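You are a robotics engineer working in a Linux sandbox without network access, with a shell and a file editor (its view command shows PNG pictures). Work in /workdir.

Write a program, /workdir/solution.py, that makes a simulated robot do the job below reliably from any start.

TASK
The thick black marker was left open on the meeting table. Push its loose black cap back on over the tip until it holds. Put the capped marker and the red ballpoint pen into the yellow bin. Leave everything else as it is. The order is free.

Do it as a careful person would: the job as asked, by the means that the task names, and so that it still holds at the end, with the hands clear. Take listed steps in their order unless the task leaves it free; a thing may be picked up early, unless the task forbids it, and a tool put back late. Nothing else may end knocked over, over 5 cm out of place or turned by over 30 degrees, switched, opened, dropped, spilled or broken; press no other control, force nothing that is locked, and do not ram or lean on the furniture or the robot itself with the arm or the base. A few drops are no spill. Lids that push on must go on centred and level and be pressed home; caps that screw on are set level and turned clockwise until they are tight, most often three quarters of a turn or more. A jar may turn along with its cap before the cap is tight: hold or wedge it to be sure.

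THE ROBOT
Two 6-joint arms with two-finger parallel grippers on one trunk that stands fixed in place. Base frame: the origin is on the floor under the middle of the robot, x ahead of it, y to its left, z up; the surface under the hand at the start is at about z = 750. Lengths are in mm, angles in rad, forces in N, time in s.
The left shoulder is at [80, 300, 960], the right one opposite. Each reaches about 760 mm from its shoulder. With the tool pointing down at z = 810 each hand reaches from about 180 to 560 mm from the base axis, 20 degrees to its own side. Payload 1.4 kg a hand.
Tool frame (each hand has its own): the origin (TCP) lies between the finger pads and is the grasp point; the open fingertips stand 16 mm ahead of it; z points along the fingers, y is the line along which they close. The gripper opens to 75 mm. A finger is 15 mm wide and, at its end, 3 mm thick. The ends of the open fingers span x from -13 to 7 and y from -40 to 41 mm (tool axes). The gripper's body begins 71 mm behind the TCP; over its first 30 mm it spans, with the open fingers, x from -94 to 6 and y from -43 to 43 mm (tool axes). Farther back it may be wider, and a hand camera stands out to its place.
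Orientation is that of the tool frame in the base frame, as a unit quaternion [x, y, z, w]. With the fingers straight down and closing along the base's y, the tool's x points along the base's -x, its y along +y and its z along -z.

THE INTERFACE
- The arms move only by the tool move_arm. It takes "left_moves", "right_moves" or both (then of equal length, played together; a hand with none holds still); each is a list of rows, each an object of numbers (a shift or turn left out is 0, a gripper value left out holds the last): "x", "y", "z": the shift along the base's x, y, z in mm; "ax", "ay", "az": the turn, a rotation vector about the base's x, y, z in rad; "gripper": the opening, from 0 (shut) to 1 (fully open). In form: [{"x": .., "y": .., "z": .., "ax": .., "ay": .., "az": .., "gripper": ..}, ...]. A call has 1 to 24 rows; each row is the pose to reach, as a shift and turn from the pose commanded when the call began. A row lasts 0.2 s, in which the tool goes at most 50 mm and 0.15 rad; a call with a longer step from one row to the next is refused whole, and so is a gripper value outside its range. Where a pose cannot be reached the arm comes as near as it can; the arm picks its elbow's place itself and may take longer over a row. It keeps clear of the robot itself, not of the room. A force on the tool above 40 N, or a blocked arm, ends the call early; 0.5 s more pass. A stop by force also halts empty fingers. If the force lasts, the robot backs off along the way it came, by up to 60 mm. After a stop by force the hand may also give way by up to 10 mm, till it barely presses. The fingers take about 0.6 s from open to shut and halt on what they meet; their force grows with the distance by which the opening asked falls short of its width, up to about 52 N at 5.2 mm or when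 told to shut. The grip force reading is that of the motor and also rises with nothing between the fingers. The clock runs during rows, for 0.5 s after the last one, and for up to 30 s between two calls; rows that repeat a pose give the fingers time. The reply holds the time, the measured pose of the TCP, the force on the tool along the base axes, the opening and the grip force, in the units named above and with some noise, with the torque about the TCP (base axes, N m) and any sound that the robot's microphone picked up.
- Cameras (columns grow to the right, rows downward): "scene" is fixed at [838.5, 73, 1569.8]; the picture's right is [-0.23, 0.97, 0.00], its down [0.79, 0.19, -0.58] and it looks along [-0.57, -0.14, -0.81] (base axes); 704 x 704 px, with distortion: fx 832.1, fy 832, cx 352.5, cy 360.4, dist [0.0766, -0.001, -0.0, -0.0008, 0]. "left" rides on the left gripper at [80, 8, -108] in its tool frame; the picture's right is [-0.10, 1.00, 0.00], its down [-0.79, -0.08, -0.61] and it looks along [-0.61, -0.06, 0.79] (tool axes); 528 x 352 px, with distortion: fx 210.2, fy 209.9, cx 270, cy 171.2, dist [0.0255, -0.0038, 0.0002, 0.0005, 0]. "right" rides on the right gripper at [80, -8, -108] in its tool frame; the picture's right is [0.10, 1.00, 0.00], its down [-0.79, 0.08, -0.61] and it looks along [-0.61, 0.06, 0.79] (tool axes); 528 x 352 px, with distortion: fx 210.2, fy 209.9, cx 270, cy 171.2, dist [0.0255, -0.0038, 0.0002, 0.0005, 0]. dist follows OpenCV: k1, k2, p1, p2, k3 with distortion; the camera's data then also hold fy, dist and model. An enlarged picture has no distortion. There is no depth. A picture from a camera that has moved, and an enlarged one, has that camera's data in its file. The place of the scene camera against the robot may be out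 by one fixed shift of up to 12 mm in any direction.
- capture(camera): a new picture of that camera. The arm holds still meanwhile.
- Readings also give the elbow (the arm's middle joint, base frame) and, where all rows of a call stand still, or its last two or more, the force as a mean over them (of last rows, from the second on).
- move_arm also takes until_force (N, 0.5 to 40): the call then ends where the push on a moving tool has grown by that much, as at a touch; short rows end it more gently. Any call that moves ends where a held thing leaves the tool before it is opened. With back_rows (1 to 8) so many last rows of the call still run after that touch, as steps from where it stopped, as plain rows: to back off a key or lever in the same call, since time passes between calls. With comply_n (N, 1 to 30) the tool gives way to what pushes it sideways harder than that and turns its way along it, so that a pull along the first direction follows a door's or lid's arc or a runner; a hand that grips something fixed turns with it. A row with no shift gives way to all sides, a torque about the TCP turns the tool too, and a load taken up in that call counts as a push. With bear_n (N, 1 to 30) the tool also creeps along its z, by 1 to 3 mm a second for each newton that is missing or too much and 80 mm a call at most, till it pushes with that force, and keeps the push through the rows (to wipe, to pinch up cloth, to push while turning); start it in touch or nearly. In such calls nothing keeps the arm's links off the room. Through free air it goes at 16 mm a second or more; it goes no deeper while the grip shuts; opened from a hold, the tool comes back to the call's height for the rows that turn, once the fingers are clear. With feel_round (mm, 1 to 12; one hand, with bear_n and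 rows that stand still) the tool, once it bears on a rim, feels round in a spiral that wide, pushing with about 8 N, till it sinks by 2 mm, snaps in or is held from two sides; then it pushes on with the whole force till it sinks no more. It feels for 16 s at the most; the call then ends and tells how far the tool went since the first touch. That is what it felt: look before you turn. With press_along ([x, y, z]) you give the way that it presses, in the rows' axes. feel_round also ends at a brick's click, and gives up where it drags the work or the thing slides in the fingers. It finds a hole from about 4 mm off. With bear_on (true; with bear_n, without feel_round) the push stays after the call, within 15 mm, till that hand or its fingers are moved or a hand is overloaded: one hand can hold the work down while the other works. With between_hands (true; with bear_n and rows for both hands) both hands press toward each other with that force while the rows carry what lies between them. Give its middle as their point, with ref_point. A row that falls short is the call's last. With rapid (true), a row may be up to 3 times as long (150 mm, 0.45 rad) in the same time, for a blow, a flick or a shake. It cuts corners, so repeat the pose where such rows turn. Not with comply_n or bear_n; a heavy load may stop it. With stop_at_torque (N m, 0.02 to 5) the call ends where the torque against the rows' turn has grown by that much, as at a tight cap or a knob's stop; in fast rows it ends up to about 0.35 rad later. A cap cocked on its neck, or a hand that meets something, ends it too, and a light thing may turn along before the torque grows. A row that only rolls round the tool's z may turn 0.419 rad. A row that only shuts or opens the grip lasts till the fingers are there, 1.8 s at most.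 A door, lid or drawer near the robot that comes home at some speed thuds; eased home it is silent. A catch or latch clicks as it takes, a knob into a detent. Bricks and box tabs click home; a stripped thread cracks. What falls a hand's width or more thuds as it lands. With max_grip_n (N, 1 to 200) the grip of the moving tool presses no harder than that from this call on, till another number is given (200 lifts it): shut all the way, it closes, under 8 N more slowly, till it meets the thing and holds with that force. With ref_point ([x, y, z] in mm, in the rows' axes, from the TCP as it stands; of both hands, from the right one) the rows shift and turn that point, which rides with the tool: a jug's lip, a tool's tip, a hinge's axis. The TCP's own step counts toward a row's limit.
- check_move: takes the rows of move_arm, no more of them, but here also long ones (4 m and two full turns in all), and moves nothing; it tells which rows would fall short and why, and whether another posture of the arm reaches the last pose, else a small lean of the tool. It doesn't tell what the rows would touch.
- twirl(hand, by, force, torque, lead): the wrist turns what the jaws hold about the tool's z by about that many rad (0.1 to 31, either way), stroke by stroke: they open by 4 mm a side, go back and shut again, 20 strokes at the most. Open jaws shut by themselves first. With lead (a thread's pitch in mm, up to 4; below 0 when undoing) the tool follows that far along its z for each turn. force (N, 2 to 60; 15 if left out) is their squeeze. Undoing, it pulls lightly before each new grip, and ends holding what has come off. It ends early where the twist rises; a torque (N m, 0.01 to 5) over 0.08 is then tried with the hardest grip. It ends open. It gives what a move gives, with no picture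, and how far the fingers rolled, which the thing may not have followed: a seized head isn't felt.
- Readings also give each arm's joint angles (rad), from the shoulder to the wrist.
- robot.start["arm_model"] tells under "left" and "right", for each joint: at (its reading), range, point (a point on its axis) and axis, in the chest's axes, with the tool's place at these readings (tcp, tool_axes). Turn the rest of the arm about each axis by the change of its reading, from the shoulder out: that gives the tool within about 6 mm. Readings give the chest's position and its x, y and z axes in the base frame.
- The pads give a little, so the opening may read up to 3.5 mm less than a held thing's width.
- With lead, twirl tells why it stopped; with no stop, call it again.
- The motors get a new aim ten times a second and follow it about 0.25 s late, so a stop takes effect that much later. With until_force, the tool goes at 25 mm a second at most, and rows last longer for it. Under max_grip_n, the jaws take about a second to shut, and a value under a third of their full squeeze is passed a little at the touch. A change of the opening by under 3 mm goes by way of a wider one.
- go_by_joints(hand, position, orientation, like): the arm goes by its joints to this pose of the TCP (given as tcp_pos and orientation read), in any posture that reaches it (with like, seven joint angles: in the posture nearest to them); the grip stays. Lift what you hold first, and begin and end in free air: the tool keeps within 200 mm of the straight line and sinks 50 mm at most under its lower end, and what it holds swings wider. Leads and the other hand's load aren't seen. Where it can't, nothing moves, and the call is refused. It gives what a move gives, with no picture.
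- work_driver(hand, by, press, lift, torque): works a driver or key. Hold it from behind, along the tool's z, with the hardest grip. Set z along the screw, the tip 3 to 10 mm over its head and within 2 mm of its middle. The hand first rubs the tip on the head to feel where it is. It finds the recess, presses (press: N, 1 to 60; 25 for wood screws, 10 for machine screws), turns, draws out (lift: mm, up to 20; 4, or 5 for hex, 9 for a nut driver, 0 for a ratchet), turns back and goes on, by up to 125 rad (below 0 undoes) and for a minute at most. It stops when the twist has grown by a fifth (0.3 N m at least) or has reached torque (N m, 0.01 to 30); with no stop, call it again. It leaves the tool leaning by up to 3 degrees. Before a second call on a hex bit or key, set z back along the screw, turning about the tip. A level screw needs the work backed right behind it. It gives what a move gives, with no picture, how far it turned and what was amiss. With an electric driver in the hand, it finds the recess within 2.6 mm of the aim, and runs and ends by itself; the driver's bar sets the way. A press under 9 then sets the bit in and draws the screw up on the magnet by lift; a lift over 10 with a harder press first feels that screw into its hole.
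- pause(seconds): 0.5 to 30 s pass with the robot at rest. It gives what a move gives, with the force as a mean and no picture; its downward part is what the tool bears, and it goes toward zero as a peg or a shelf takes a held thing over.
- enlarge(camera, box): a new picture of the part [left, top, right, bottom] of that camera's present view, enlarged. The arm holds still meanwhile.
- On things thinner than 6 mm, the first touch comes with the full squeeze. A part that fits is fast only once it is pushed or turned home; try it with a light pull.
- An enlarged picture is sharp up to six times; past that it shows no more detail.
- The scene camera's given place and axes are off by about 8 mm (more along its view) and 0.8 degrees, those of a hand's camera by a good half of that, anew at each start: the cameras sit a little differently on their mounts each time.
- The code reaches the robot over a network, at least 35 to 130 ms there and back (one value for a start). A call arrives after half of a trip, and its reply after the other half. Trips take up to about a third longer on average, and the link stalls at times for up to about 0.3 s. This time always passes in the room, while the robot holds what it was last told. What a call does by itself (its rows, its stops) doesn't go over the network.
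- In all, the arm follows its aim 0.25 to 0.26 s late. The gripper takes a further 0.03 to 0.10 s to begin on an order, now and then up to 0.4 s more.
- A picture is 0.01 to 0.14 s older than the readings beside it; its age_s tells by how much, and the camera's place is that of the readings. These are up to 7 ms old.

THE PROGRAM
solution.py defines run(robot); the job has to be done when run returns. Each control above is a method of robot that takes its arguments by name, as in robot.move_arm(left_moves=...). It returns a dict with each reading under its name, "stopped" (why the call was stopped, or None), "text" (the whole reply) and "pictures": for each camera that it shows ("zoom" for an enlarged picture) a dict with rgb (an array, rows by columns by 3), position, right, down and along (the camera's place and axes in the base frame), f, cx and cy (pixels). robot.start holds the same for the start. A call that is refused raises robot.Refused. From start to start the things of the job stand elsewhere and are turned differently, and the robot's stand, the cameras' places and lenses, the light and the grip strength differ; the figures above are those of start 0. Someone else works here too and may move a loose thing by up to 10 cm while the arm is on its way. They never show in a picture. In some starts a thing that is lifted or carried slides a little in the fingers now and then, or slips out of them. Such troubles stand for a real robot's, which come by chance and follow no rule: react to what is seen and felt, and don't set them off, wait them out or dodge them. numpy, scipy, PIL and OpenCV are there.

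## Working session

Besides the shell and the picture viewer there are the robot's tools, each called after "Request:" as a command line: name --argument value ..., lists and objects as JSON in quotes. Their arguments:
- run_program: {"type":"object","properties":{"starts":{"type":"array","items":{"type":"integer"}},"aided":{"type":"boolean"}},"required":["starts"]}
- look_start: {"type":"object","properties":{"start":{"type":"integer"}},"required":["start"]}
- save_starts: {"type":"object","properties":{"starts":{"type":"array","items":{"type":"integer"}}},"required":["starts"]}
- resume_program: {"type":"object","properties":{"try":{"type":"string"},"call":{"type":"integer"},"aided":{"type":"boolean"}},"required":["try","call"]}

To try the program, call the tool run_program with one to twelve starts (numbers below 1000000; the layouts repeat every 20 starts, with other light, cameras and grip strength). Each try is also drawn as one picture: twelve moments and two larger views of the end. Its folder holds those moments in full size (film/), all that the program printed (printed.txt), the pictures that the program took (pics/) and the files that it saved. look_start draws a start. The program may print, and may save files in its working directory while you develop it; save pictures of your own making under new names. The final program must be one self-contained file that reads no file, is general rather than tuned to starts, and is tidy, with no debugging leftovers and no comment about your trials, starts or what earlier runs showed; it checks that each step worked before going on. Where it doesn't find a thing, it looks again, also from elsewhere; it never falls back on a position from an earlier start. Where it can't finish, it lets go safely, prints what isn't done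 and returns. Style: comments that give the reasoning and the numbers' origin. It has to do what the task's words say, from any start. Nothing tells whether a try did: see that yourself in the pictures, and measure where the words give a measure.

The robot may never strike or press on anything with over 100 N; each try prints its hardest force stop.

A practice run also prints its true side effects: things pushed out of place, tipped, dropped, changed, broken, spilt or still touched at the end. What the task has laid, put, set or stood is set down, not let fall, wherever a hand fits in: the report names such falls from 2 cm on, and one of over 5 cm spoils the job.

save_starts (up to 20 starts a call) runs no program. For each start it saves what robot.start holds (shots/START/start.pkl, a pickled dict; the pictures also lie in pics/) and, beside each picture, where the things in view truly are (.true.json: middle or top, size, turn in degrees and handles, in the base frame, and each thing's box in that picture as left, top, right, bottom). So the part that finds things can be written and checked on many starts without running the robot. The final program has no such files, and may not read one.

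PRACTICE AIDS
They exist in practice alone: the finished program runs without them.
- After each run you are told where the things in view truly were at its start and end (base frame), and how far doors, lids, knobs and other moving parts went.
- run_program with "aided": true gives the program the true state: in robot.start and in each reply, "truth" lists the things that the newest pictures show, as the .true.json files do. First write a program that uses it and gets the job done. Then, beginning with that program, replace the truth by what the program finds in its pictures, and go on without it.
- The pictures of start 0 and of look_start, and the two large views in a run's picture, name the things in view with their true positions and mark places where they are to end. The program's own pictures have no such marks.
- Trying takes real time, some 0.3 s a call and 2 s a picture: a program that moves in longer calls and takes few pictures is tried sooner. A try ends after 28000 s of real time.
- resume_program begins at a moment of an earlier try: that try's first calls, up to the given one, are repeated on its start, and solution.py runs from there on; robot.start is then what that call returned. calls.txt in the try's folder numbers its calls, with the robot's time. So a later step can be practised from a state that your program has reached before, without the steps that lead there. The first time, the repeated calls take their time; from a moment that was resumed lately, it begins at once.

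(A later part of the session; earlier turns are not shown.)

```bash
cd /workdir && cat src/35_search.py src/40_arms.py src/50_rig.py
```

```text
# ---------------------------------------------------------------- finding things on the table

UPRIGHT = pose_along((0, 0, 0), -Z, X).R  # the cap on its mouth, with its clip toward the heading
WORK_AREA = (150, 780), (-520, 520)  # x and y within which an arm can pick a thing up


def resting(shape, x, y, heading, standing=False):
    """The pose of a shape that lies, or stands, on the table."""
    height = TABLE + (MOUTH if standing else shape.radius)
    return Pose(np.stack(np.broadcast_arrays(x, y, height), -1),
                turn_about(Z, heading) @ (UPRIGHT if standing else np.eye(3)))


def is_standing(pose):
    return abs(pose.axis[2]) > 0.7


def fit_on_table(view, shape, guess, slack, swing, coarse, tries=3):
    """Fit a shape near its guessed pose, within slack mm and swing rad. The result's pose is the level one."""
    def level_pose(v):
        return Pose(guess.p + v[:3], turn(v[3] * Z) @ guess.R)

    def place(v):  # to a camera that is tilted against its reading, the table seems tilted
        return level_pose(v).turned(turn((v[4], v[5], 0)), view.pivot)

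    reach = max(abs(shape.ends[0]), 20) if shape.radius else 120
    shifts = lattice(span(slack, coarse), span(slack, coarse), [0], span(swing, 1.5 * coarse / reach), [0], [0])
    # A hand's height reads up to 7 mm off.
    sigma = [2 * slack, 2 * slack, 4, max(2 * swing, 1e-3), view.tilt, view.tilt]
    found = fit(view, shape.colour, lambda pose: outline(view, shape, pose, reach / 40 + 0.5), place,
                np.zeros(6), sigma, shifts, coarse, tries)
    if found:
        found.seeming, found.pose = found.pose, level_pose(found.values)
    return found


def rod_merits(view, shape, poses):
    """A quick test of many poses of a round thing: does it stand out along both sides and at both ends?"""
    sight = unit(poses.p - view.position)
    side = unit(np.cross(poses.axis, sight))[:, None]
    ahead = np.cross(sight[:, None], side)  # the way its axis runs in the picture
    cos = np.abs((poses.axis * sight).sum(-1))[:, None, None]
    low, high = shape.ends
    stations = np.r_[-59, np.linspace(2, high - 22, 5)] if shape.rings else np.linspace(low + 6, high - 6, 6)
    blur = 1.3 * view.scale(np.median(poses.p, 0))

    def test(inside, *outsides):
        inside, outsides = view.project(inside), [view.project(o) for o in outsides]
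        strength = np.min([view.contrast(shape.colour, inside, o, blur) for o in outsides], 0)
        shown = np.all([view.shows(uv) for uv in [inside] + outsides], 0)
        return np.where(shown, np.tanh(strength / 0.4), 0.3).mean(1)

    middle = poses(stations[:, None] * X)
    merit = test(middle, middle + side * (shape.radius + 5), middle - side * (shape.radius + 5))
    beyond = ahead * np.sign((ahead[:, 0] * poses.axis).sum(-1))[:, None, None] * (6 + shape.radius * cos)
    ends = test(poses([(low + 5) * X, (high - 7) * X]), poses([low * X, high * X]) + beyond * [[-1], [1]])
    if shape.rings:  # the white label between the black parts
        return 0.45 * merit + 0.2 * ends + 0.35 * test(poses([-59 * X, 3 * X]), poses([-42 * X, -12 * X]),
                                                       poses([-34 * X, -22 * X]))
    return 0.6 * merit + 0.4 * ends


def spot(view, shape, near=None):
    """All that looks like this shape on the table (within near = (place, mm), if given), the best first."""
    image = view.layer(shape.colour, 1.0)
    if shape.colour == "black":  # dark against what lies round it
        size = int(30 * view.f[0] / (view.position[2] - TABLE)) | 1
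        dark = np.ascontiguousarray(image[..., 0])
        image = cv2.morphologyEx(dark, cv2.MORPH_CLOSE, np.ones((size, size), np.uint8)) - dark
        image[cv2.dilate(view.layer("red", 1.0), np.ones((size // 4 | 1,) * 2)) > 0.3] = 0  # the pen is dark too
    pixels = np.argwhere((image > 0.3) & (view.free > 0))[:, ::-1]
    guesses = []
    for standing in (False, True) if shape is CAP else (False,):
        height = resting(shape, 0, 0, 0, standing).p[2]
        seeds = np.unique(np.rint(view.on_plane(pixels, height)[:, :2] / 3.5) * 3.5, axis=0)
        seeds = seeds[np.all([(seeds[:, i] > lo) & (seeds[:, i] < hi) for i, (lo, hi) in enumerate(WORK_AREA)], 0)]
        if near is not None:
            seeds = seeds[np.linalg.norm(seeds - near[0][:2], axis=1) < near[1]]
        if not len(seeds):
            continue
        seeds = seeds[::len(seeds) // 4000 + 1]
        headings = [0.0] if standing else np.arange(12) * np.pi / 12 if shape is CAP else np.arange(60) * np.pi / 30
        # A seed on the marker is taken as the middle of its black barrel.
        tried = [resting(shape, *seeds.T, h, standing) * Pose(-15 * X * bool(shape.rings)) for h in headings]
        merits = np.array([rod_merits(view, shape, poses) for poses in tried])
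        for _ in range(3):
            h, k = np.unravel_index(merits.argmax(), merits.shape)
            if merits[h, k] < 0.5:
                break
            guesses.append((merits[h, k], tried[h][k]))
            merits[:, np.linalg.norm(seeds - seeds[k], axis=1) < 0.6 * shape.ends[1] + 10] = 0
    found = []
    for merit, guess in guesses:
        coarse = max(2.0, 1.3 / view.scale(guess.p))
        swing = 0 if is_standing(guess) else 0.25 if shape is CAP else 0.06
        result = fit_on_table(view, shape, guess, 6 if shape is CAP else 12, swing, coarse, 1)
        if result and result.seen > 0.45:
            result.score = (result.score + merit) / 2
            found.append(result)
    return sorted(found, key=lambda result: -result.score)


def spot_bin(view):
    """The bin: first the pose whose shadow best covers the yellow patch, then its outline."""
    yellow = ((view.layer("yellow", 1.0) > 0.35) & (view.free > 0)).astype(np.uint8)
    yellow = cv2.morphologyEx(yellow, cv2.MORPH_OPEN, np.ones((7, 7), np.uint8))  # pencils are too thin
    pixels = np.argwhere(yellow)[::7, ::-1]
    if len(pixels) < 200:
        return None
    middle = np.median(view.on_plane(pixels, TABLE + 55), 0)
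    patch, free = yellow[::4, ::4] > 0, view.free[::4, ::4] > 0
    corners = np.vstack(BIN.parts)

    def overlaps(places):
        out = []
        for uv in view.project(resting(BIN, *places.T)(corners)) / 4:
            shadow = np.zeros(patch.shape, np.uint8)
            cv2.fillConvexPoly(shadow, cv2.convexHull(np.rint(np.clip(uv, -2000, 2000)).astype(np.int32)), 1)
            shadow = (shadow > 0) & free
            out.append((shadow & patch).sum() / (shadow | patch).sum())
        return np.array(out)

    places = lattice(middle[0] + span(75, 25), middle[1] + span(75, 25), np.arange(24) * np.pi / 12)
    first = places[overlaps(places).argmax()]
    best = None
    for quarter in range(4):  # turned by a quarter or a half, the bin looks much the same
        place = first + [0, 0, quarter * np.pi / 2]
        for step in (12, 5):
            places = place + lattice(span(2 * step, step), span(2 * step, step), span(step / 60, step / 120))
            place = places[overlaps(places).argmax()]
        found = fit_on_table(view, BIN, resting(BIN, *place), 10, 0.05, 5.0, 1)
        if found and found.seen > 0.25 and (best is None or found.score > best.score):
            best = found
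    return best


def spot_clutter(view):
    """Places on the table where something small lies: what differs from the median of its surroundings."""
    size = int(40 * view.f[0] / (view.position[2] - TABLE)) | 1
    picture = cv2.GaussianBlur(view.rgb, (0, 0), 1.0)
    ground = cv2.medianBlur(picture.astype(np.uint8), size).astype(np.float32)
    odd = np.abs(np.log((picture + 10) / (ground + 10))).max(2) > 0.4
    yellow = cv2.morphologyEx((view.layer("yellow", 1.0) > 0.2).astype(np.uint8), cv2.MORPH_OPEN, np.ones((7, 7)))
    pixels = np.argwhere(odd & (view.free > 0) & (cv2.dilate(yellow, np.ones((11, 11))) == 0))[:, ::-1]
    places = np.unique(np.rint(view.on_plane(pixels, TABLE + 4) / 10) * 10, axis=0)
    return places[np.all([(places[:, i] > lo) & (places[:, i] < hi) for i, (lo, hi) in enumerate(WORK_AREA)], 0)]


# ---------------------------------------------------------------- the arms and the room round them

MOVING_JOINTS = [0, 1, 3, 4, 5, 6]  # the third of the seven readings is a stand-in
OTHER = {"left": "right", "right": "left"}
SIDE = {"left": 1, "right": -1}
PLATE = box((-40, 178), (-420, 420), (825, 893))  # what the arms stand on, measured in the scene pictures
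COLUMN = box((-35, 75), (-45, 45), (893, 1700))


class Arm:
    """Kinematics from the given arm model: a swivel, three parallel hinges, a side hinge and a roll."""

    def __init__(self, model, chest):
        self.at = np.array(model["at"])[MOVING_JOINTS]
        self.range = np.array(model["range"])[MOVING_JOINTS]
        self.axes = unit(np.array(model["axis"])[MOVING_JOINTS])
        self.points = np.array(model["point"])[MOVING_JOINTS] + chest
        self.tool = Pose(np.array(model["tcp"]) + chest,
                         Rotation.from_matrix(np.array(model["tool_axes"]).T).as_matrix())
        # The last two axes meet in the wrist.
        self.wrist = self.points[5] + self.axes[5] * ((self.points[4] - self.points[5]) @ self.axes[5])

    def forward(self, joints):
        pose = Pose()
        for axis, point, angle in zip(self.axes, self.points, np.moveaxis(joints - self.at, -1, 0)):
            pose = pose * Pose().turned(turn_about(axis, angle), point)
        return pose * self.tool

    def solve(self, tool):
        """For tool poses: the joints, how far (rad) they stay from their limits, and balls that cover the arm."""
        swivel_axis, hinge, _, _, side_axis, roll_axis = self.axes
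        foot, shoulder, elbow, knuckle, housing, _ = self.points
        wrist = tool(self.tool.inverse()(self.wrist))
        swivel = angle_about(swivel_axis, self.wrist - foot, wrist - foot)
        back = turn_about(swivel_axis, -swivel)
        rest = back @ tool.R @ self.tool.R.T
        pointing = rotate(rest, roll_axis)
        zero = np.arctan2(hinge @ roll_axis, hinge @ np.cross(side_axis, roll_axis))
        way = np.sign(np.cos(zero))
        side = way * (np.arcsin(np.clip(pointing @ hinge, -1, 1)) - np.arcsin(hinge @ roll_axis))
        side_turn = turn_about(side_axis, side)
        pitch = angle_about(hinge, rotate(side_turn, roll_axis), pointing)
        pitch_turn = turn_about(hinge, pitch)
        roll = angle_about(roll_axis, side_axis, rotate((pitch_turn @ side_turn).swapaxes(-1, -2) @ rest, side_axis))
        goal = foot + rotate(back, wrist - foot) - rotate(pitch_turn, self.wrist - knuckle) - shoulder
        upper, fore = elbow - shoulder, knuckle - elbow
        a, b, c = np.linalg.norm(upper), np.linalg.norm(fore), np.linalg.norm(goal, axis=-1)
        bend = np.arccos(np.clip((c * c - a * a - b * b) / (2 * a * b), -1, 1)) - angle_about(hinge, upper, fore)
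        lift = angle_about(hinge, upper + rotate(turn_about(hinge, bend), fore), goal)
        joints = self.at + wrap(np.stack([swivel, lift, bend, pitch - lift - bend, side, roll], -1))
        spare = np.minimum(joints - self.range[:, 0], self.range[:, 1] - joints).min(-1)
        spare = np.minimum(spare, (a + b - c) / 80)  # near full stretch, count 8 mm of reach as 0.1 rad
        elbow_now = shoulder + rotate(turn_about(hinge, lift), upper)
        centres = [shoulder + 0 * goal, (shoulder + elbow_now) / 2]
        centres += [elbow_now + share * (shoulder + goal - elbow_now) for share in (0, 0.25, 0.5, 0.75, 1)]
        centres.append(shoulder + goal + rotate(pitch_turn, housing - knuckle))
        centres = np.stack(centres, -2) - foot
        return joints, spare, foot + centres @ back


ARM_RADII = np.array([60, 50, 55, 45, 45, 45, 50, 44.0])


def hand_balls(hand, gap):
    """Balls (x, y, z, radius; tool axes) that cover a hand. The first eight are the fingertips."""
    tips = [[x, y, z, 1.5] for x, y, z in ((5, 1.5, 14.5), (-9, 1.5, 14.5), (2, 3, 0), (-17, 2, 0))]
    finger = [[0, 5, -15, 5], [-28, 3, -15, 3], [0, 11, -30, 6], [-40, 3, -28, 4], [0, 18, -45, 7],
              [-58, 4, -42, 4], [0, 25, -62, 7], [-30, 12, -45, 6], [-88, 7, -62, 6], [-45, 18, -62, 7]]
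    balls = [[x, side * (y + gap / 2), z, r] for x, y, z, r in tips + finger for side in (-1, 1)]
    balls += [[x, y, -81, 10] for x in np.linspace(-84, -4, 5) for y in np.linspace(-33, 33, 4)
              if abs(x + 44) > 30 or abs(y) > 30]
    balls += [[x, y, z, 3] for x in (-91, 3) for y in (-40, 40) for z in (-74, -88)]
    balls += [[-44, 0, z, 31] for z in (-105, -125, -145, -165)] + [[-88, 0, -112, 18]]
    camera = CAMERA_AT[hand] + [7, 0, -9]  # a cube of 22 mm on a boom
    balls += [[*camera, 18]] + [[*(camera + share * ([-20, 0, -125] - camera)), 7] for share in np.arange(2, 9) / 9]
    return np.array(balls, float)


def thing_balls(shape):
    xs = np.linspace(shape.ends[0] + 5, shape.ends[1] - 5, 7)
    return np.column_stack([xs, 0 * xs, 0 * xs, 0 * xs + shape.radius])


def box_distance(points, corners):
    return np.linalg.norm(np.maximum(np.maximum(corners.min(0) - points, points - corners.max(0)), 0), axis=-1)


def bin_distance(points, bin_pose, enter):
    """Distance to the bin, which counts as solid unless the hand is to enter it. Overhangs reach the table."""
    x, y, z = np.moveaxis((points - bin_pose.p) @ bin_pose.R, -1, 0)
    top = np.maximum(z - 110, 0.81 * (x - 79) + 0.58 * (z - 110))  # the sides slope down to the low front
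    gaps = np.stack([np.maximum(-120 - x, x - 120), np.abs(y) - 80, top])
    outside = np.linalg.norm(np.maximum(gaps, 0), axis=0) + np.minimum(gaps.max(0), 0)
    if not enter:
        return outside
    front = np.where(z < 60, 0.85 * (83 + 0.6 * np.maximum(z, 0) - x), np.hypot(116 - x, z - 55) * np.sign(116 - x))
    return np.maximum(outside, np.minimum(np.minimum(x + 101, 72 - np.abs(y)), front))


def in_bin(point, bin_pose):
    x, y, _ = bin_pose.inverse()(point)
    return -103 < x < 110 and abs(y) < 75


def hand_over(heading, lean=0.0, tip=0.0):
    """Tool axes with the camera's side toward heading. Lean swings the fingers that way, tip swings them sideways."""
    down = np.diag([1.0, -1.0, -1.0])
    return turn_about(Z, heading) @ turn_about(X, tip) @ turn_about(Y, -np.asarray(lean)) @ down


# ---------------------------------------------------------------- moving and looking

OPEN = 75.0  # the gripper's full opening
CARRY = 45.0  # nothing loose on the table, but the bin, is higher than the standing cap
AMPLE = 25.0  # clearance (mm) that covers the errors of a hand's reading and of what it has seen
ENOUGH = 8.0  # the least clearance that a hand is sent into, once its own camera has seen the place


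class Setback(Exception):
    """A step has not worked; the job takes stock and tries again."""


class Item:
    def __init__(self, name, shape):
        self.name, self.shape = name, shape
        self.pose = None  # where it was last seen or let go


class Hand:
    def __init__(self, name, start):
        self.name = name
        self.arm = Arm(start["arm_model"][name], np.array(start["chest position"]))
        self.item = None  # what it holds
        self.grasp = None  # the pose of that in tool axes
        self.read(start)
        self.home = self.pose
        mount = Rotation.from_matrix(np.array(CAMERA_AXES[name]).T).as_matrix()
        self.mount = Pose(CAMERA_AT[name], mount)
        fingers = fit_camera_shift(View(start["pictures"][name], self.mount, np.zeros(3), 0.0), self.gap)
        if fingers and fingers.score > 0.7:
            self.mount = self.mount.shifted(-fingers.values)

    def read(self, reply):
        orientation = Rotation.from_quat(reply[self.name + "_orientation"]).as_matrix()
        self.pose = Pose(reply[self.name + "_tcp_pos"], orientation)
        self.gap = reply[self.name + "_finger_gap"]

    @property
    def held(self):
        return self.pose * self.grasp

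    @property
    def load(self):
        return (self.item.shape, self.grasp) if self.item else None

    def balls(self, tools, gap, load):
        """Centres and radii of the balls that cover load, hand and arm, and the joints' spare way."""
        balls = hand_balls(self.name, gap)
        if load:
            carried = thing_balls(load[0])
            balls = np.vstack([np.column_stack([load[1](carried[:, :3]), carried[:, 3]]), balls])
        _, spare, arm = self.arm.solve(tools)
        return np.concatenate([tools(balls[:, :3]), arm], -2), np.r_[balls[:, 3], ARM_RADII], spare


def line(a, b, step):
    """Poses from a to b. A row may go 50 mm and 0.15 rad."""
    distance, angle = a.off(b)
    count = int(max(1, np.ceil(distance / step), np.ceil(angle / 0.125)))
    return [a.toward(b, k / count) for k in range(1, count + 1)]


def row(start, pose):
    values = np.r_[pose.p - start.p, turn_vector(pose.R @ start.R.T)]
    return dict(zip(("x", "y", "z", "ax", "ay", "az"), values.tolist()))


class Rig:
    """The robot, with what is known of the room round it."""

    def __init__(self, robot):
        self.robot = robot
        self.hands = [Hand(name, robot.start) for name in ("left", "right")]
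        self.lenses = robot.start["pictures"]
        scene = self.lenses["scene"]
        self.scene = Pose(scene["position"], np.column_stack([scene[k] for k in ("right", "down", "along")]))
        self.bin = None
        self.heard = ""

    def other(self, hand):
        return self.hands[hand is self.hands[0]]

    def note(self, reply):
        self.heard += "".join(text for text in reply["text"].splitlines() if text.startswith("heard"))
        for hand in self.hands:
            hand.read(reply)

    def move(self, hand, rows, **options):
        """Play rows and check that all that was held still is. Tells whether a touch ended them."""
        reply = self.robot.move_arm(**{hand.name + "_moves": rows}, **options)
        self.note(reply)
        if reply["stopped"] and any(each.item for each in self.hands):
            self.note(self.robot.pause(seconds=0.5))  # fingers that have lost their load need time to shut
        for each in self.hands:
            if each.item and each.gap < each.item.shape.radius:
                item, each.item.pose, each.item = each.item, each.held, None
                raise Setback(f"the {item.name} slipped out of the {each.name} hand")
        if reply["stopped"] and "until_force" not in options:
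            raise Setback(f"the {hand.name} arm was stopped: {reply['stopped']}")
        return bool(reply["stopped"])

    def send(self, hand, way, step=30.0, gap=None, **options):
        """Follow a list of poses. Rows count from the reading, so what the soft arm lags is made up next time."""
        while way:
            poses = [hand.pose]
            for pose in way:
                poses += line(poses[-1], pose, step)
            rows, way = [row(hand.pose, pose) for pose in poses[1:23]], poses[23:]
            if not way:
                rows.append(dict(rows[-1]))  # time to come to rest
            if gap is not None:
                rows[0]["gripper"] = gap / OPEN
            if self.move(hand, rows, **options):
                return True
        return False

    def settle(self, hand, goal, within=1.5, step=15.0, tries=3):
        """Go straight to a pose; the joints' friction leaves errors that take a correction or two."""
        for _ in range(tries):
            distance, angle = hand.pose.off(goal)
            if distance < within and angle < within / 80:
                break
            self.send(hand, [goal], step)

    def grip(self, hand, gap):
        self.move(hand, [{"gripper": min(gap / OPEN, 1.0)}] * 2)

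    def room(self, hand, tools, gap, load=None, low=False, other=None):
        """The least clearance (mm) at poses of the tool; 0.1 rad before a joint's limit counts as 10 mm.

        With low, the hand is at work: it may enter the bin, and fingertips and load may meet the table.
        other is the other hand's (centres, radii), if that is not to be taken as parked.
        """
        centres, radii, spare = hand.balls(tools, gap, load)
        height = centres[..., 2] - TABLE + (15 if low else AMPLE - CARRY)
        if low:
            height[..., :8 + 7 * bool(load)] = np.inf
        gaps = np.minimum(height, box_distance(centres, COLUMN))
        gaps[..., :-8] = np.minimum(gaps, box_distance(centres, PLATE))[..., :-8]  # the arm stands on the plate
        if self.bin:
            gaps = np.minimum(gaps, bin_distance(centres, self.bin, low))
        idle = self.other(hand)
        others, other_radii = idle.balls(idle.home, OPEN, None)[:2] if other is None else other
        if len(others):
            near = box_distance(centres, others) < radii + other_radii.max() + 2 * AMPLE
            gaps[near] = np.minimum(gaps[near], (cdist(centres[near], others) - other_radii).min(1, initial=np.inf))
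        return np.minimum((gaps - radii).min(-1), 100 * spare)

    def travel(self, hand, goal, gap=None):
        """Go through free air: up if need be, over by the joints (so that the wrist turns the right way), down."""
        idle = self.other(hand)
        other = idle.balls(idle.pose, idle.gap, idle.load)[:2]
        best, best_cost = None, np.inf
        for rise in (None, 0, 30, 60, 100, 150, 200):
            top = None if rise is None else max(hand.pose.p[2], goal.p[2]) + rise
            a, b = (end.shifted(0 if top is None else (top - end.p[2]) * Z) for end in (hand.pose, goal))
            first, last = hand.arm.solve(stack([a, b]))[0]
            over = hand.arm.forward(np.linspace(first, last, 40))
            way = stack([hand.pose.toward(a, k / 6) for k in range(6)] + [over[k] for k in range(40)]
                        + [b.toward(goal, k / 6) for k in range(1, 7)])
            room = self.room(hand, way, max(hand.gap, gap or 0), hand.load, other=other)
            cost = (np.maximum(AMPLE + 5 - room, 0) ** 2).sum() + 0.5 * np.linalg.norm(np.diff(way.p, axis=0), axis=1).sum()
            if cost < best_cost:
                best, best_cost = (a, b, first, last, over, room), cost
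        a, b, first, last, over, room = best
        if room.min() < min(0, room[0], room[-1]) - 2:
            raise Setback(f"the {hand.name} hand has no free way")
        steps = np.array([over[k].off(over[k + 1]) for k in range(39)])
        count = int(np.ceil(39 * (steps / [35, 0.12]).max())) + 1
        way = [hand.arm.forward(joints) for joints in np.linspace(first, last, count + 1)]
        way = way[int(a.off(hand.pose)[0] < 1):len(way) - int(b.off(goal)[0] < 1)]
        self.send(hand, way + [goal], 36.0, gap)

    def park(self, hand):
        if hand.pose.off(hand.home)[0] > 20:
            self.travel(hand, hand.home)

    def touch_down(self, hand, goal):
        """Lower the hand till fingertips or load meet the ground, which is expected at goal."""
        self.settle(hand, goal.shifted(14 * Z), within=2.5, step=20.0)
        for depth in (8, 14, 20):
            aim = goal.shifted(-depth * Z)
            stopped = self.send(hand, [aim], 4.0, until_force=8)
            # The joints' friction can pass for a touch, so one counts only near the ground; and
            # on a soft arm a touch can pass unfelt, but then the hand stays behind its aim.
            if (hand.pose.p[2] < goal.p[2] + 9) if stopped else (hand.pose.p[2] > aim.p[2] + 4):
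                return
        raise Setback(f"the {hand.name} hand did not meet the ground where it should")

    def look(self, hand=None, at=None, margin=0.0):
        """A picture of a hand's camera, or else the scene's, enlarged round the points at if these are given.

        What the robot itself covers is left out.
        """
        name = hand.name if hand else "scene"
        # The scene camera is given as off by 0.8 degrees, a hand by 2 to 6.
        camera = (hand.pose * hand.mount, hand.pose.p, 0.04) if hand else (self.scene, self.scene.p, 0.01)
        zoom = None if at is None else View(self.lenses[name], *camera).frame(at, margin)
        if zoom is None:
            view = View(self.robot.capture(camera=name)["pictures"][name], *camera)
        else:
            view = View(self.robot.enlarge(camera=name, box=zoom)["pictures"]["zoom"], *camera)
        if hand:
            view.hide([hand.pose(part) for part in hand_parts(hand.gap)], 1.0)
        return view

    def look_at_table(self, hand=None, at=None, margin=0.0):
        """As look, but with all of the robot and its loads left out."""
        view = self.look(hand, at, margin)
        view.hide([PLATE, COLUMN], 12)
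        for each in self.hands:
            if each is not hand:
                view.hide([each.pose(part) for part in hand_parts(each.gap)], 12)
                centres, radii, _ = each.balls(each.pose, each.gap, each.load)
                view.hide_balls(centres, radii + 12)
            elif each.item:
                view.hide([each.held(part) for part in each.item.shape.parts + each.item.shape.blank], 4)
        return view

    def refit_grasp(self, hand, view, slack):
        """See how a thing lies in the fingers; they let it slide and swing only in their own plane."""
        along, aside, swing = slack
        pad = hand.pose(PAD)
        found = fit_in_air(view, hand.item.shape, hand.held, hand.pose.R[:, 1],
                           pad - across(pad - hand.held.p, hand.held.axis), (along, 1, aside, swing, 0.02), 1.5)
        if found is None or found.score < 0.5 or found.seen < 0.1:
            return False
        hand.grasp = hand.pose.inverse() * found.pose
        return True

    def check_grasp(self, hand):
        view = self.look(hand, hand.held(np.outer(hand.item.shape.ends, X)), 30)
        return self.refit_grasp(hand, view, (20, 6, 0.3))
```

```bash
cd /workdir && cat src/60_plans.py src/70_join.py
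```

```text
# ---------------------------------------------------------------- choosing grasps and places

SPREAD = 26.0  # how much wider than a thing the fingers come down on it
LET_GO = 14.0  # and how much wider they open to leave it
NOBODY = np.zeros((0, 3)), np.zeros(0)


class Option:
    """A way to hold a thing. limit is the clearance that it leaves later on, cost how unwelcome it is (mm)."""

    def __init__(self, hand, grasp, cost, limit=np.inf):
        self.hand, self.grasp, self.cost, self.limit = hand, grasp, cost, limit


def lying_grasp(shape, at, backward, lean):
    """A lying thing in tool axes, when the fingertips stand on the ground astride its place at."""
    R = hand_over(np.pi * backward, lean)
    return Pose(((at - R[0] @ PAD), 0, -(TIP_CORNERS @ R[2]).min() - shape.radius), R).inverse()


def standing_grasp(lean, roll):
    """The standing cap in tool axes: the pads cover its upper half, and 18 mm at its mouth stay in view."""
    return pose_along((0, 0, 13.5), (np.sin(lean), 0, np.cos(lean)), Y) * Pose(R=turn(roll * X))


def any_options(item, hands):
    if is_standing(item.pose):
        # Leaning gives the hand's own camera a side view of what comes up to the cap's mouth.
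        return [Option(hand, standing_grasp(rad(lean), roll), abs(lean - 20) / 5)
                for hand in hands for lean in (0, 10, 20, 30) for roll in np.arange(24) * np.pi / 12]
    return [Option(hand, lying_grasp(item.shape, share * item.shape.ends[1], backward, rad(lean)),
                   abs(lean) / 10 + 8 * abs(share))
            for hand in hands for share in (0, -0.3, 0.3, -0.6, 0.6) for backward in (0, 1)
            for lean in (0, 15, 28, -15, -28)]


def joining_options(item, hand):
    """Grasps that leave nib or mouth free, on the side of the hand's camera and within its view."""
    if is_standing(item.pose):
        return any_options(item, [hand])
    at = -5 if item.shape is CAP else SHOULDER - 19
    return [Option(hand, lying_grasp(item.shape, at, 0, rad(lean)), abs(lean - 22) / 3) for lean in (10, 16, 22, 28)]


def binning_options(rig, item, others):
    """Grasps with the clearance that each leaves in the bin. Held near its end, a thing adds to the arm's reach."""
    options = []
    for hand, at, lean in itertools.product(rig.hands, (15, 38), rad([-25, -15, 0, 15])):
        limit = place_in_bin(rig, hand, item, lying_grasp(item.shape, at, 0, lean), others, 3)[1]
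        options += [Option(hand, lying_grasp(item.shape, at * (1 - 2 * backward), backward, lean),
                           at / 20 + abs(lean) * 3, limit) for backward in (0, 1) if limit > 0]
    return options


def way_out(tools, inside):
    """The shift that takes a hand at work into free air: up from the table, or along itself out of the bin."""
    z = tools.R[..., 2]
    return 135 * z / np.minimum(z[..., 2:], -0.5) if inside else 55 * Z + 0 * z


def work_room(rig, hand, tools, gap, load, inside):
    """The clearance of a hand at work at these poses, and on its way there."""
    tools = Pose(tools.p.reshape(-1, 3), tools.R.reshape(-1, 3, 3))
    out = way_out(tools, inside)
    room = 100 * np.minimum(hand.arm.solve(tools)[1], hand.arm.solve(tools.shifted(out))[1])
    for share in (0, 0.3, 0.6, 0.85) if inside else (0, 1):
        fair = room > 0
        if fair.any():
            there = rig.room(hand, tools[fair].shifted(share * out[fair]), gap, load, low=True)
            room[fair] = np.minimum(room[fair], there)
    return room


def option_room(rig, item, option, poses, inside=False):
    gap = 2 * item.shape.radius + SPREAD
    return work_room(rig, option.hand, poses * option.grasp.inverse(), gap, None, inside)


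def option_merit(option, room):
    both = np.minimum(room, option.limit)
    return np.minimum(both, AMPLE) + 0.05 * np.minimum(room, 60) + 20 * (both >= ENOUGH) - option.cost


def best_option(rig, item, options):
    """The option that suits the item where it lies, or None if none leaves enough clearance."""
    rooms = [option_room(rig, item, each, item.pose, in_bin(item.pose.p, rig.bin))[0] for each in options]
    fair = [(option_merit(each, room) - 0.004 * np.linalg.norm(item.pose.p - each.hand.home.p), each)
            for each, room in zip(options, rooms) if min(room, each.limit) >= ENOUGH]
    return max(fair, key=lambda each: each[0])[1] if fair else None


def place_in_bin(rig, hand, item, grasp, others, rounds=5):
    """The best pose for a held thing on the bin's floor and the clearance there, by a narrowing random search."""
    shape = item.shape
    # The first thing goes to one side, so that the second finds room beside it.
    taken = np.vstack([each.pose(thing_balls(each.shape)[:, :3]) for each in others] or [rig.bin([-9, 0, 8])])

    def rate(values):
        x, y, heading, tip, slope = values.T
        R = turn_about(Z, heading) @ turn_about(Y, slope) @ turn_about(X, tip)
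        # One end meets the floor first, or, with the hand tipped sideways, one finger.
        fall = np.maximum(70 * np.abs(np.sin(slope)), 11 * np.abs(tip))
        poses = rig.bin * Pose(np.column_stack([x, y, BIN_FLOOR + shape.radius + fall]), R)
        tools = poses * grasp.inverse()
        room = work_room(rig, hand, tools, 2 * shape.radius + LET_GO, (shape, grasp), True)
        apart = cdist(poses(thing_balls(shape)[:, :3]).reshape(-1, 3), taken).reshape(len(x), -1).min(1)
        effort = 0.01 * np.linalg.norm(tools.p - hand.pose.p, axis=1)
        effort += np.linalg.norm(turn_vector(tools.R @ hand.pose.R.T), axis=1)
        merit = np.minimum(room, 20) + 0.2 * np.minimum(apart, 30) - 0.3 * fall - 3 * np.maximum(fall - 9, 0) - effort
        return poses, room, merit

    random = np.random.default_rng(0)
    spread = np.array([50, 40, np.pi, 0.6, 0.13])
    values = random.uniform(-1, 1, (400 * rounds, 5)) * spread
    for k in range(rounds):
        best = values[np.argsort(-rate(values)[2])[:25]]
        scatter = random.normal(size=(400, 5)) * np.minimum(spread, [50, 40, 1, 1, 0.3]) * 0.25 * 0.6 ** k
        values = np.vstack([best, np.repeat(best, 16, 0) + scatter])
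    poses, room, merit = rate(values)
    return poses[merit.argmax()], room[merit.argmax()]


def place_on_table(rig, hand, clutter, options):
    """A free place on the table for what a hand holds, from which one of the options can take it."""
    item, standing = hand.item, is_standing(hand.item.pose)
    x, y, heading = lattice(np.arange(290, 470, 30), span(240, 40), np.arange(18) * np.pi / 9).T
    poses = resting(item.shape, x, y, heading, standing)
    body = poses(thing_balls(item.shape)[:, :3])
    free = np.minimum(bin_distance(body, rig.bin, False) - 15, box_distance(body * [1, 1, 0], PLATE * [1, 1, 0]) - 30)
    free = np.minimum(free, cdist(body.reshape(-1, 3), clutter).min(1, initial=99).reshape(free.shape)).min(1)
    poses, free = poses[free > 20], free[free > 20]
    if not len(free):
        raise Setback(f"there is no free place for the {item.name}")
    tools = poses * hand.grasp.inverse()
    room = work_room(rig, hand, tools, 2 * item.shape.radius + LET_GO, None, False)
    merit = np.minimum(room, AMPLE + 10) + 100 * (room >= ENOUGH) + 0.4 * np.minimum(free, 60)
    if options:  # the thing will not land quite as planned, so ask for some clearance more
        merit += 2 * np.max([option_merit(each, option_room(rig, item, each, poses) - 12) for each in options], 0)
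    merit -= 0.04 * np.linalg.norm(tools.p - hand.pose.p, axis=1)
    return poses[np.argmax(merit - 2 * np.linalg.norm(turn_vector(tools.R @ hand.pose.R.T), axis=1))]


def outlook(rig, hands, place, distance):
    """The hand and pose from which a place is seen most nearly from above, over the fingertips."""
    heading, lean, more = lattice(np.arange(24) * np.pi / 12, rad([0, 15, 30, 45]), (0, 50, 100)).T
    R = hand_over(heading, lean)
    tools = Pose(place - rotate(R, np.column_stack([0 * more + 20, 0 * more, distance + more])), R)
    best = []
    for hand in hands:
        slant = np.arccos(unit((tools * hand.mount).p - place)[:, 2])
        merit = (np.minimum(rig.room(hand, tools, OPEN), AMPLE + 10) - 25 * slant - 0.05 * more
                 - 0.01 * np.linalg.norm(tools.p - hand.home.p, axis=1)
                 - 2 * np.linalg.norm(turn_vector(R @ hand.pose.R.T), axis=1))
        best.append((merit.max(), hand, tools[merit.argmax()]))
    return max(best, key=lambda each: each[0])[1:]


def meeting_pose(rig, holder, capper, shunned):
    """Poses of the two tools in which nib and mouth face each other, 35 mm short of the seat.

    Each camera is exact only across the plane that holds it and its own hand's part, so the two planes
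    must be about square to each other. Both cameras need the table behind the black parts.
    """
    x, y, z, heading, slope = lattice((290, 330, 370), span(120, 60), (850, 880, 915, 960),
                                      -SIDE[holder.name] * np.pi / 2 + span(1.2, 0.3), rad([-10, 5, 20, 35, 50])).T
    frames = Pose(np.column_stack([x, y, z]), turn_about(Z, heading) @ turn_about(Y, -slope))
    rolls = Pose(R=turn_about(X, np.arange(18) * np.pi / 9))
    tools, merits, planes = [], [], []
    for hand, seat in ((holder, Pose(-NIB * X)), (capper, Pose(MOUTH * X, turn(np.pi * Z)))):
        around = rolls * seat * hand.grasp.inverse()
        poses = frames[:, None] * around
        sight = unit(frames.p[:, None] - (poses * hand.mount).p)
        behind = frames.p[:, None] + sight * ((z - TABLE)[:, None] / np.maximum(-sight[..., 2], 0.01))[..., None]
        merit = (-0.3 * np.maximum(270 - behind[..., 0], 0) - 40 * np.maximum(sight[..., 2] + 0.6, 0)
                 - 0.1 * np.maximum(np.linalg.norm(behind - (380, 0, TABLE), axis=-1) - 250, 0))
        spare = hand.arm.solve(poses)[1]
        fair = (spare > 0.15) & (merit > -40)
        room = rig.room(hand, poses[fair], hand.gap, hand.load, other=NOBODY)
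        merit[fair] += np.minimum(room, AMPLE + 5) + 10 * np.minimum(spare[fair], 0.6) - 100 * (room < ENOUGH + 7)
        tools.append(poses)
        merits.append(np.where(fair, merit, -np.inf))
        planes.append(unit((around * hand.mount).p[:, 1:]))
    askew = np.abs(planes[0] @ planes[1].T)
    merit = merits[0][:, :, None] + merits[1][:, None] - np.where(askew < 0.45, 15 * askew, np.inf)
    merit -= 0.06 * (z - TABLE)[:, None, None]  # what slips should not fall far
    for frame in shunned:
        merit -= 15 * (np.linalg.norm(frames.p + 100 * frames.axis - frame(100 * X), axis=1) < 70)[:, None, None]
    for best in np.argsort(-merit, axis=None)[:300]:
        n, i, j = np.unravel_index(best, merit.shape)
        other = holder.balls(tools[0][n, i], holder.gap, None)[:2]
        way = tools[1][n, j].shifted(np.array([[-35], [0], [60]]) * frames.axis[n])
        if merit[n, i, j] > -100 and rig.room(capper, way, 45.0, other=other).min() > ENOUGH:
            return frames[n], tools[0][n, i], tools[1][n, j]
    raise Setback("the hands cannot meet")


# ---------------------------------------------------------------- putting the cap on

SEATED = SHOULDER - NIB  # the gap from nib to mouth, once the cap is home


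def point_of(item, pose):
    """The nib or the mouth."""
    return pose(item.shape.ends[1] * X)


class Joining:
    """One hand holds the marker still, the other brings the cap.

    The cap goes on only within about 4 mm and 5 degrees, and the hands' readings are worse than that.
    So the readings serve only to carry on from what the two hands' cameras have seen.
    """

    def __init__(self, rig, holder, capper):
        self.rig, self.holder, self.capper = rig, holder, capper
        self.offset = Pose()  # how the cap lies, as the holder has it, against its own hand's reading
        self.ahead = 0.0  # how far the orders have run ahead of the cap: the soft arms make it a push

    @property
    def cap(self):
        return self.capper.held * self.offset

    @property
    def way(self):
        """The direction of the push, as the mean of both readings."""
        return unit(self.capper.held.axis - self.holder.held.axis)

    def errors(self):
        """The gap from nib to mouth, the cap's miss to the side, and the turn that would line it up."""
        marker, cap = self.holder.held, self.cap
        apart = cap(MOUTH * X) - marker(NIB * X)
        return apart @ marker.axis, across(apart, marker.axis), turn_onto(cap.axis, -marker.axis)

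    def aim(self, gap):
        now, aside, R = self.errors()
        return self.capper.pose.turned(R, self.capper.held(MOUTH * X)).shifted((now - gap) * self.way - aside)

    def expected(self, hand):
        """The other hand's part, where this hand's camera should see it."""
        return self.cap if hand is self.holder else self.capper.held * self.cap.inverse() * self.holder.held

    def measure(self, slack):
        """Look with both cameras. Tells whether each has seen the other hand's part."""
        views, engaged = {}, self.errors()[0] < 0
        for hand in (self.holder, self.capper):
            other = self.rig.other(hand).item
            points = np.vstack([hand.pose(PAD), self.expected(hand)(np.outer(other.shape.ends[1] - np.array([0, 50]), X))])
            views[hand] = self.rig.look(hand, points, 12 + slack)
            if not engaged:
                self.rig.refit_grasp(hand, views[hand], (3, 1.5, 0.03))
        # Each camera tells how far the other part lies and leans out of the plane through its own part.
        normals, shifts, leans = [], [], []
        for hand, view in views.items():
            other, guess = self.rig.other(hand), self.expected(hand)
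            own, shape = hand.item.shape, other.item.shape
            view.hide([hand.held(part) for part in own.parts + own.blank], 0.5)
            fingers = [other.grasp.inverse()(part) for part in hand_parts(other.gap)[:4]]
            shape = Shape(shape.colour, shape.parts, shape.blank + fingers, shape.rings, shape.ends, shape.radius)
            normal = unit(np.cross(hand.held.axis, hand.held.p - view.position))
            found = fit_in_air(view, shape, guess, normal, point_of(other.item, guess),
                               (slack, slack, slack, slack / 110, slack / 90), 1.0 + slack / 10)
            if found is None or found.score < 0.55 or found.seen < 0.2:
                continue
            moved = point_of(other.item, found.pose) - point_of(other.item, guess)
            normals.append(normal)
            shifts.append(normal @ moved * (1 if hand is self.holder else -1))
            leans.append(normal @ (found.pose.axis - guess.axis))
            if hand is self.holder and not engaged:  # this camera sees the gap from the side
                normals.append(hand.held.axis)
                shifts.append(hand.held.axis @ moved)
                leans.append(0.0)
        if normals:
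            cap = self.cap
            shift, lean = np.linalg.lstsq(np.array(normals), np.column_stack([shifts, leans]), rcond=0.1)[0].T
            cap = cap.turned(turn_onto(cap.axis, unit(cap.axis + lean)), cap(MOUTH * X)).shifted(shift)
            self.offset = self.capper.held.inverse() * cap
        return len(normals) == 3 - engaged

    def line_up(self):
        """Close in by steps, till the cap stands 5 mm before the nib, within 1.5 mm and 2 degrees."""
        slack, gap, blind = 14.0, 18.0, 0
        for _ in range(9):
            seen = self.measure(slack)
            now, aside, R = self.errors()
            miss, angle = np.linalg.norm(aside), np.linalg.norm(turn_vector(R))
            if seen and now < 8 and miss < 1.5 and angle < rad(2):
                return
            blind += not seen
            if blind > 2:
                raise Setback("the cameras do not make out nib and cap")
            slack = 5.0 if seen else 14.0
            gap = 5.0 if seen and (miss < 6 or gap == 5) else 10.0
            self.rig.settle(self.capper, self.aim(gap), within=1.0, step=6.0)
        raise Setback("the cap does not come into line")

    def advance(self, distance):
        before = self.errors()[0]
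        self.rig.send(self.capper, [self.capper.pose.shifted(distance * self.way)], 3.0)
        self.ahead += distance - (before - self.errors()[0])

    def rock(self):
        """Free a cap that has jammed askew: tilt it all round about its mouth, under the push."""
        tool, mouth = self.capper.pose, self.capper.held(MOUTH * X)
        frame = pose_along(mouth, self.way, Z).R
        turns = [turn(frame @ (0, np.cos(a), np.sin(a)) * rad(6)) for a in np.arange(13) * np.pi / 6]
        self.rig.move(self.capper, [row(tool, tool.turned(R, mouth)) for R in turns] + [row(tool, tool)] * 2)

    def push_home(self):
        """Push till the cap snaps on. That takes about 5 N, and the arms give about 1 N for each mm."""
        self.rig.heard = ""
        for gap in (-6, -17):  # the nib's cone is narrower than the mouth, so there is still play to steer in
            self.rig.settle(self.capper, self.aim(gap), within=2.0, step=4.0, tries=2)
            if self.errors()[0] > gap + 6:
                raise Setback("the nib does not enter the cap")
        if self.measure(3.0):
            self.rig.send(self.capper, [self.aim(-20)], 3.0)
        while "snap" not in self.rig.heard and self.ahead < 26:
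            self.advance(6.0)
        if "snap" not in self.rig.heard:
            self.rock()
        return "snap" in self.rig.heard

    def holds(self):
        """Take the push back and pull lightly: the cap comes off only at about 9 N."""
        self.rig.heard, before = "", self.errors()[0]
        self.advance(-self.ahead - 6)
        return "pop" not in self.rig.heard and self.errors()[0] - before < 3

    def withdraw(self, gap):
        self.rig.send(self.capper, [self.capper.pose.shifted(-(gap + max(self.ahead, 0)) * self.way)], 10.0)
```

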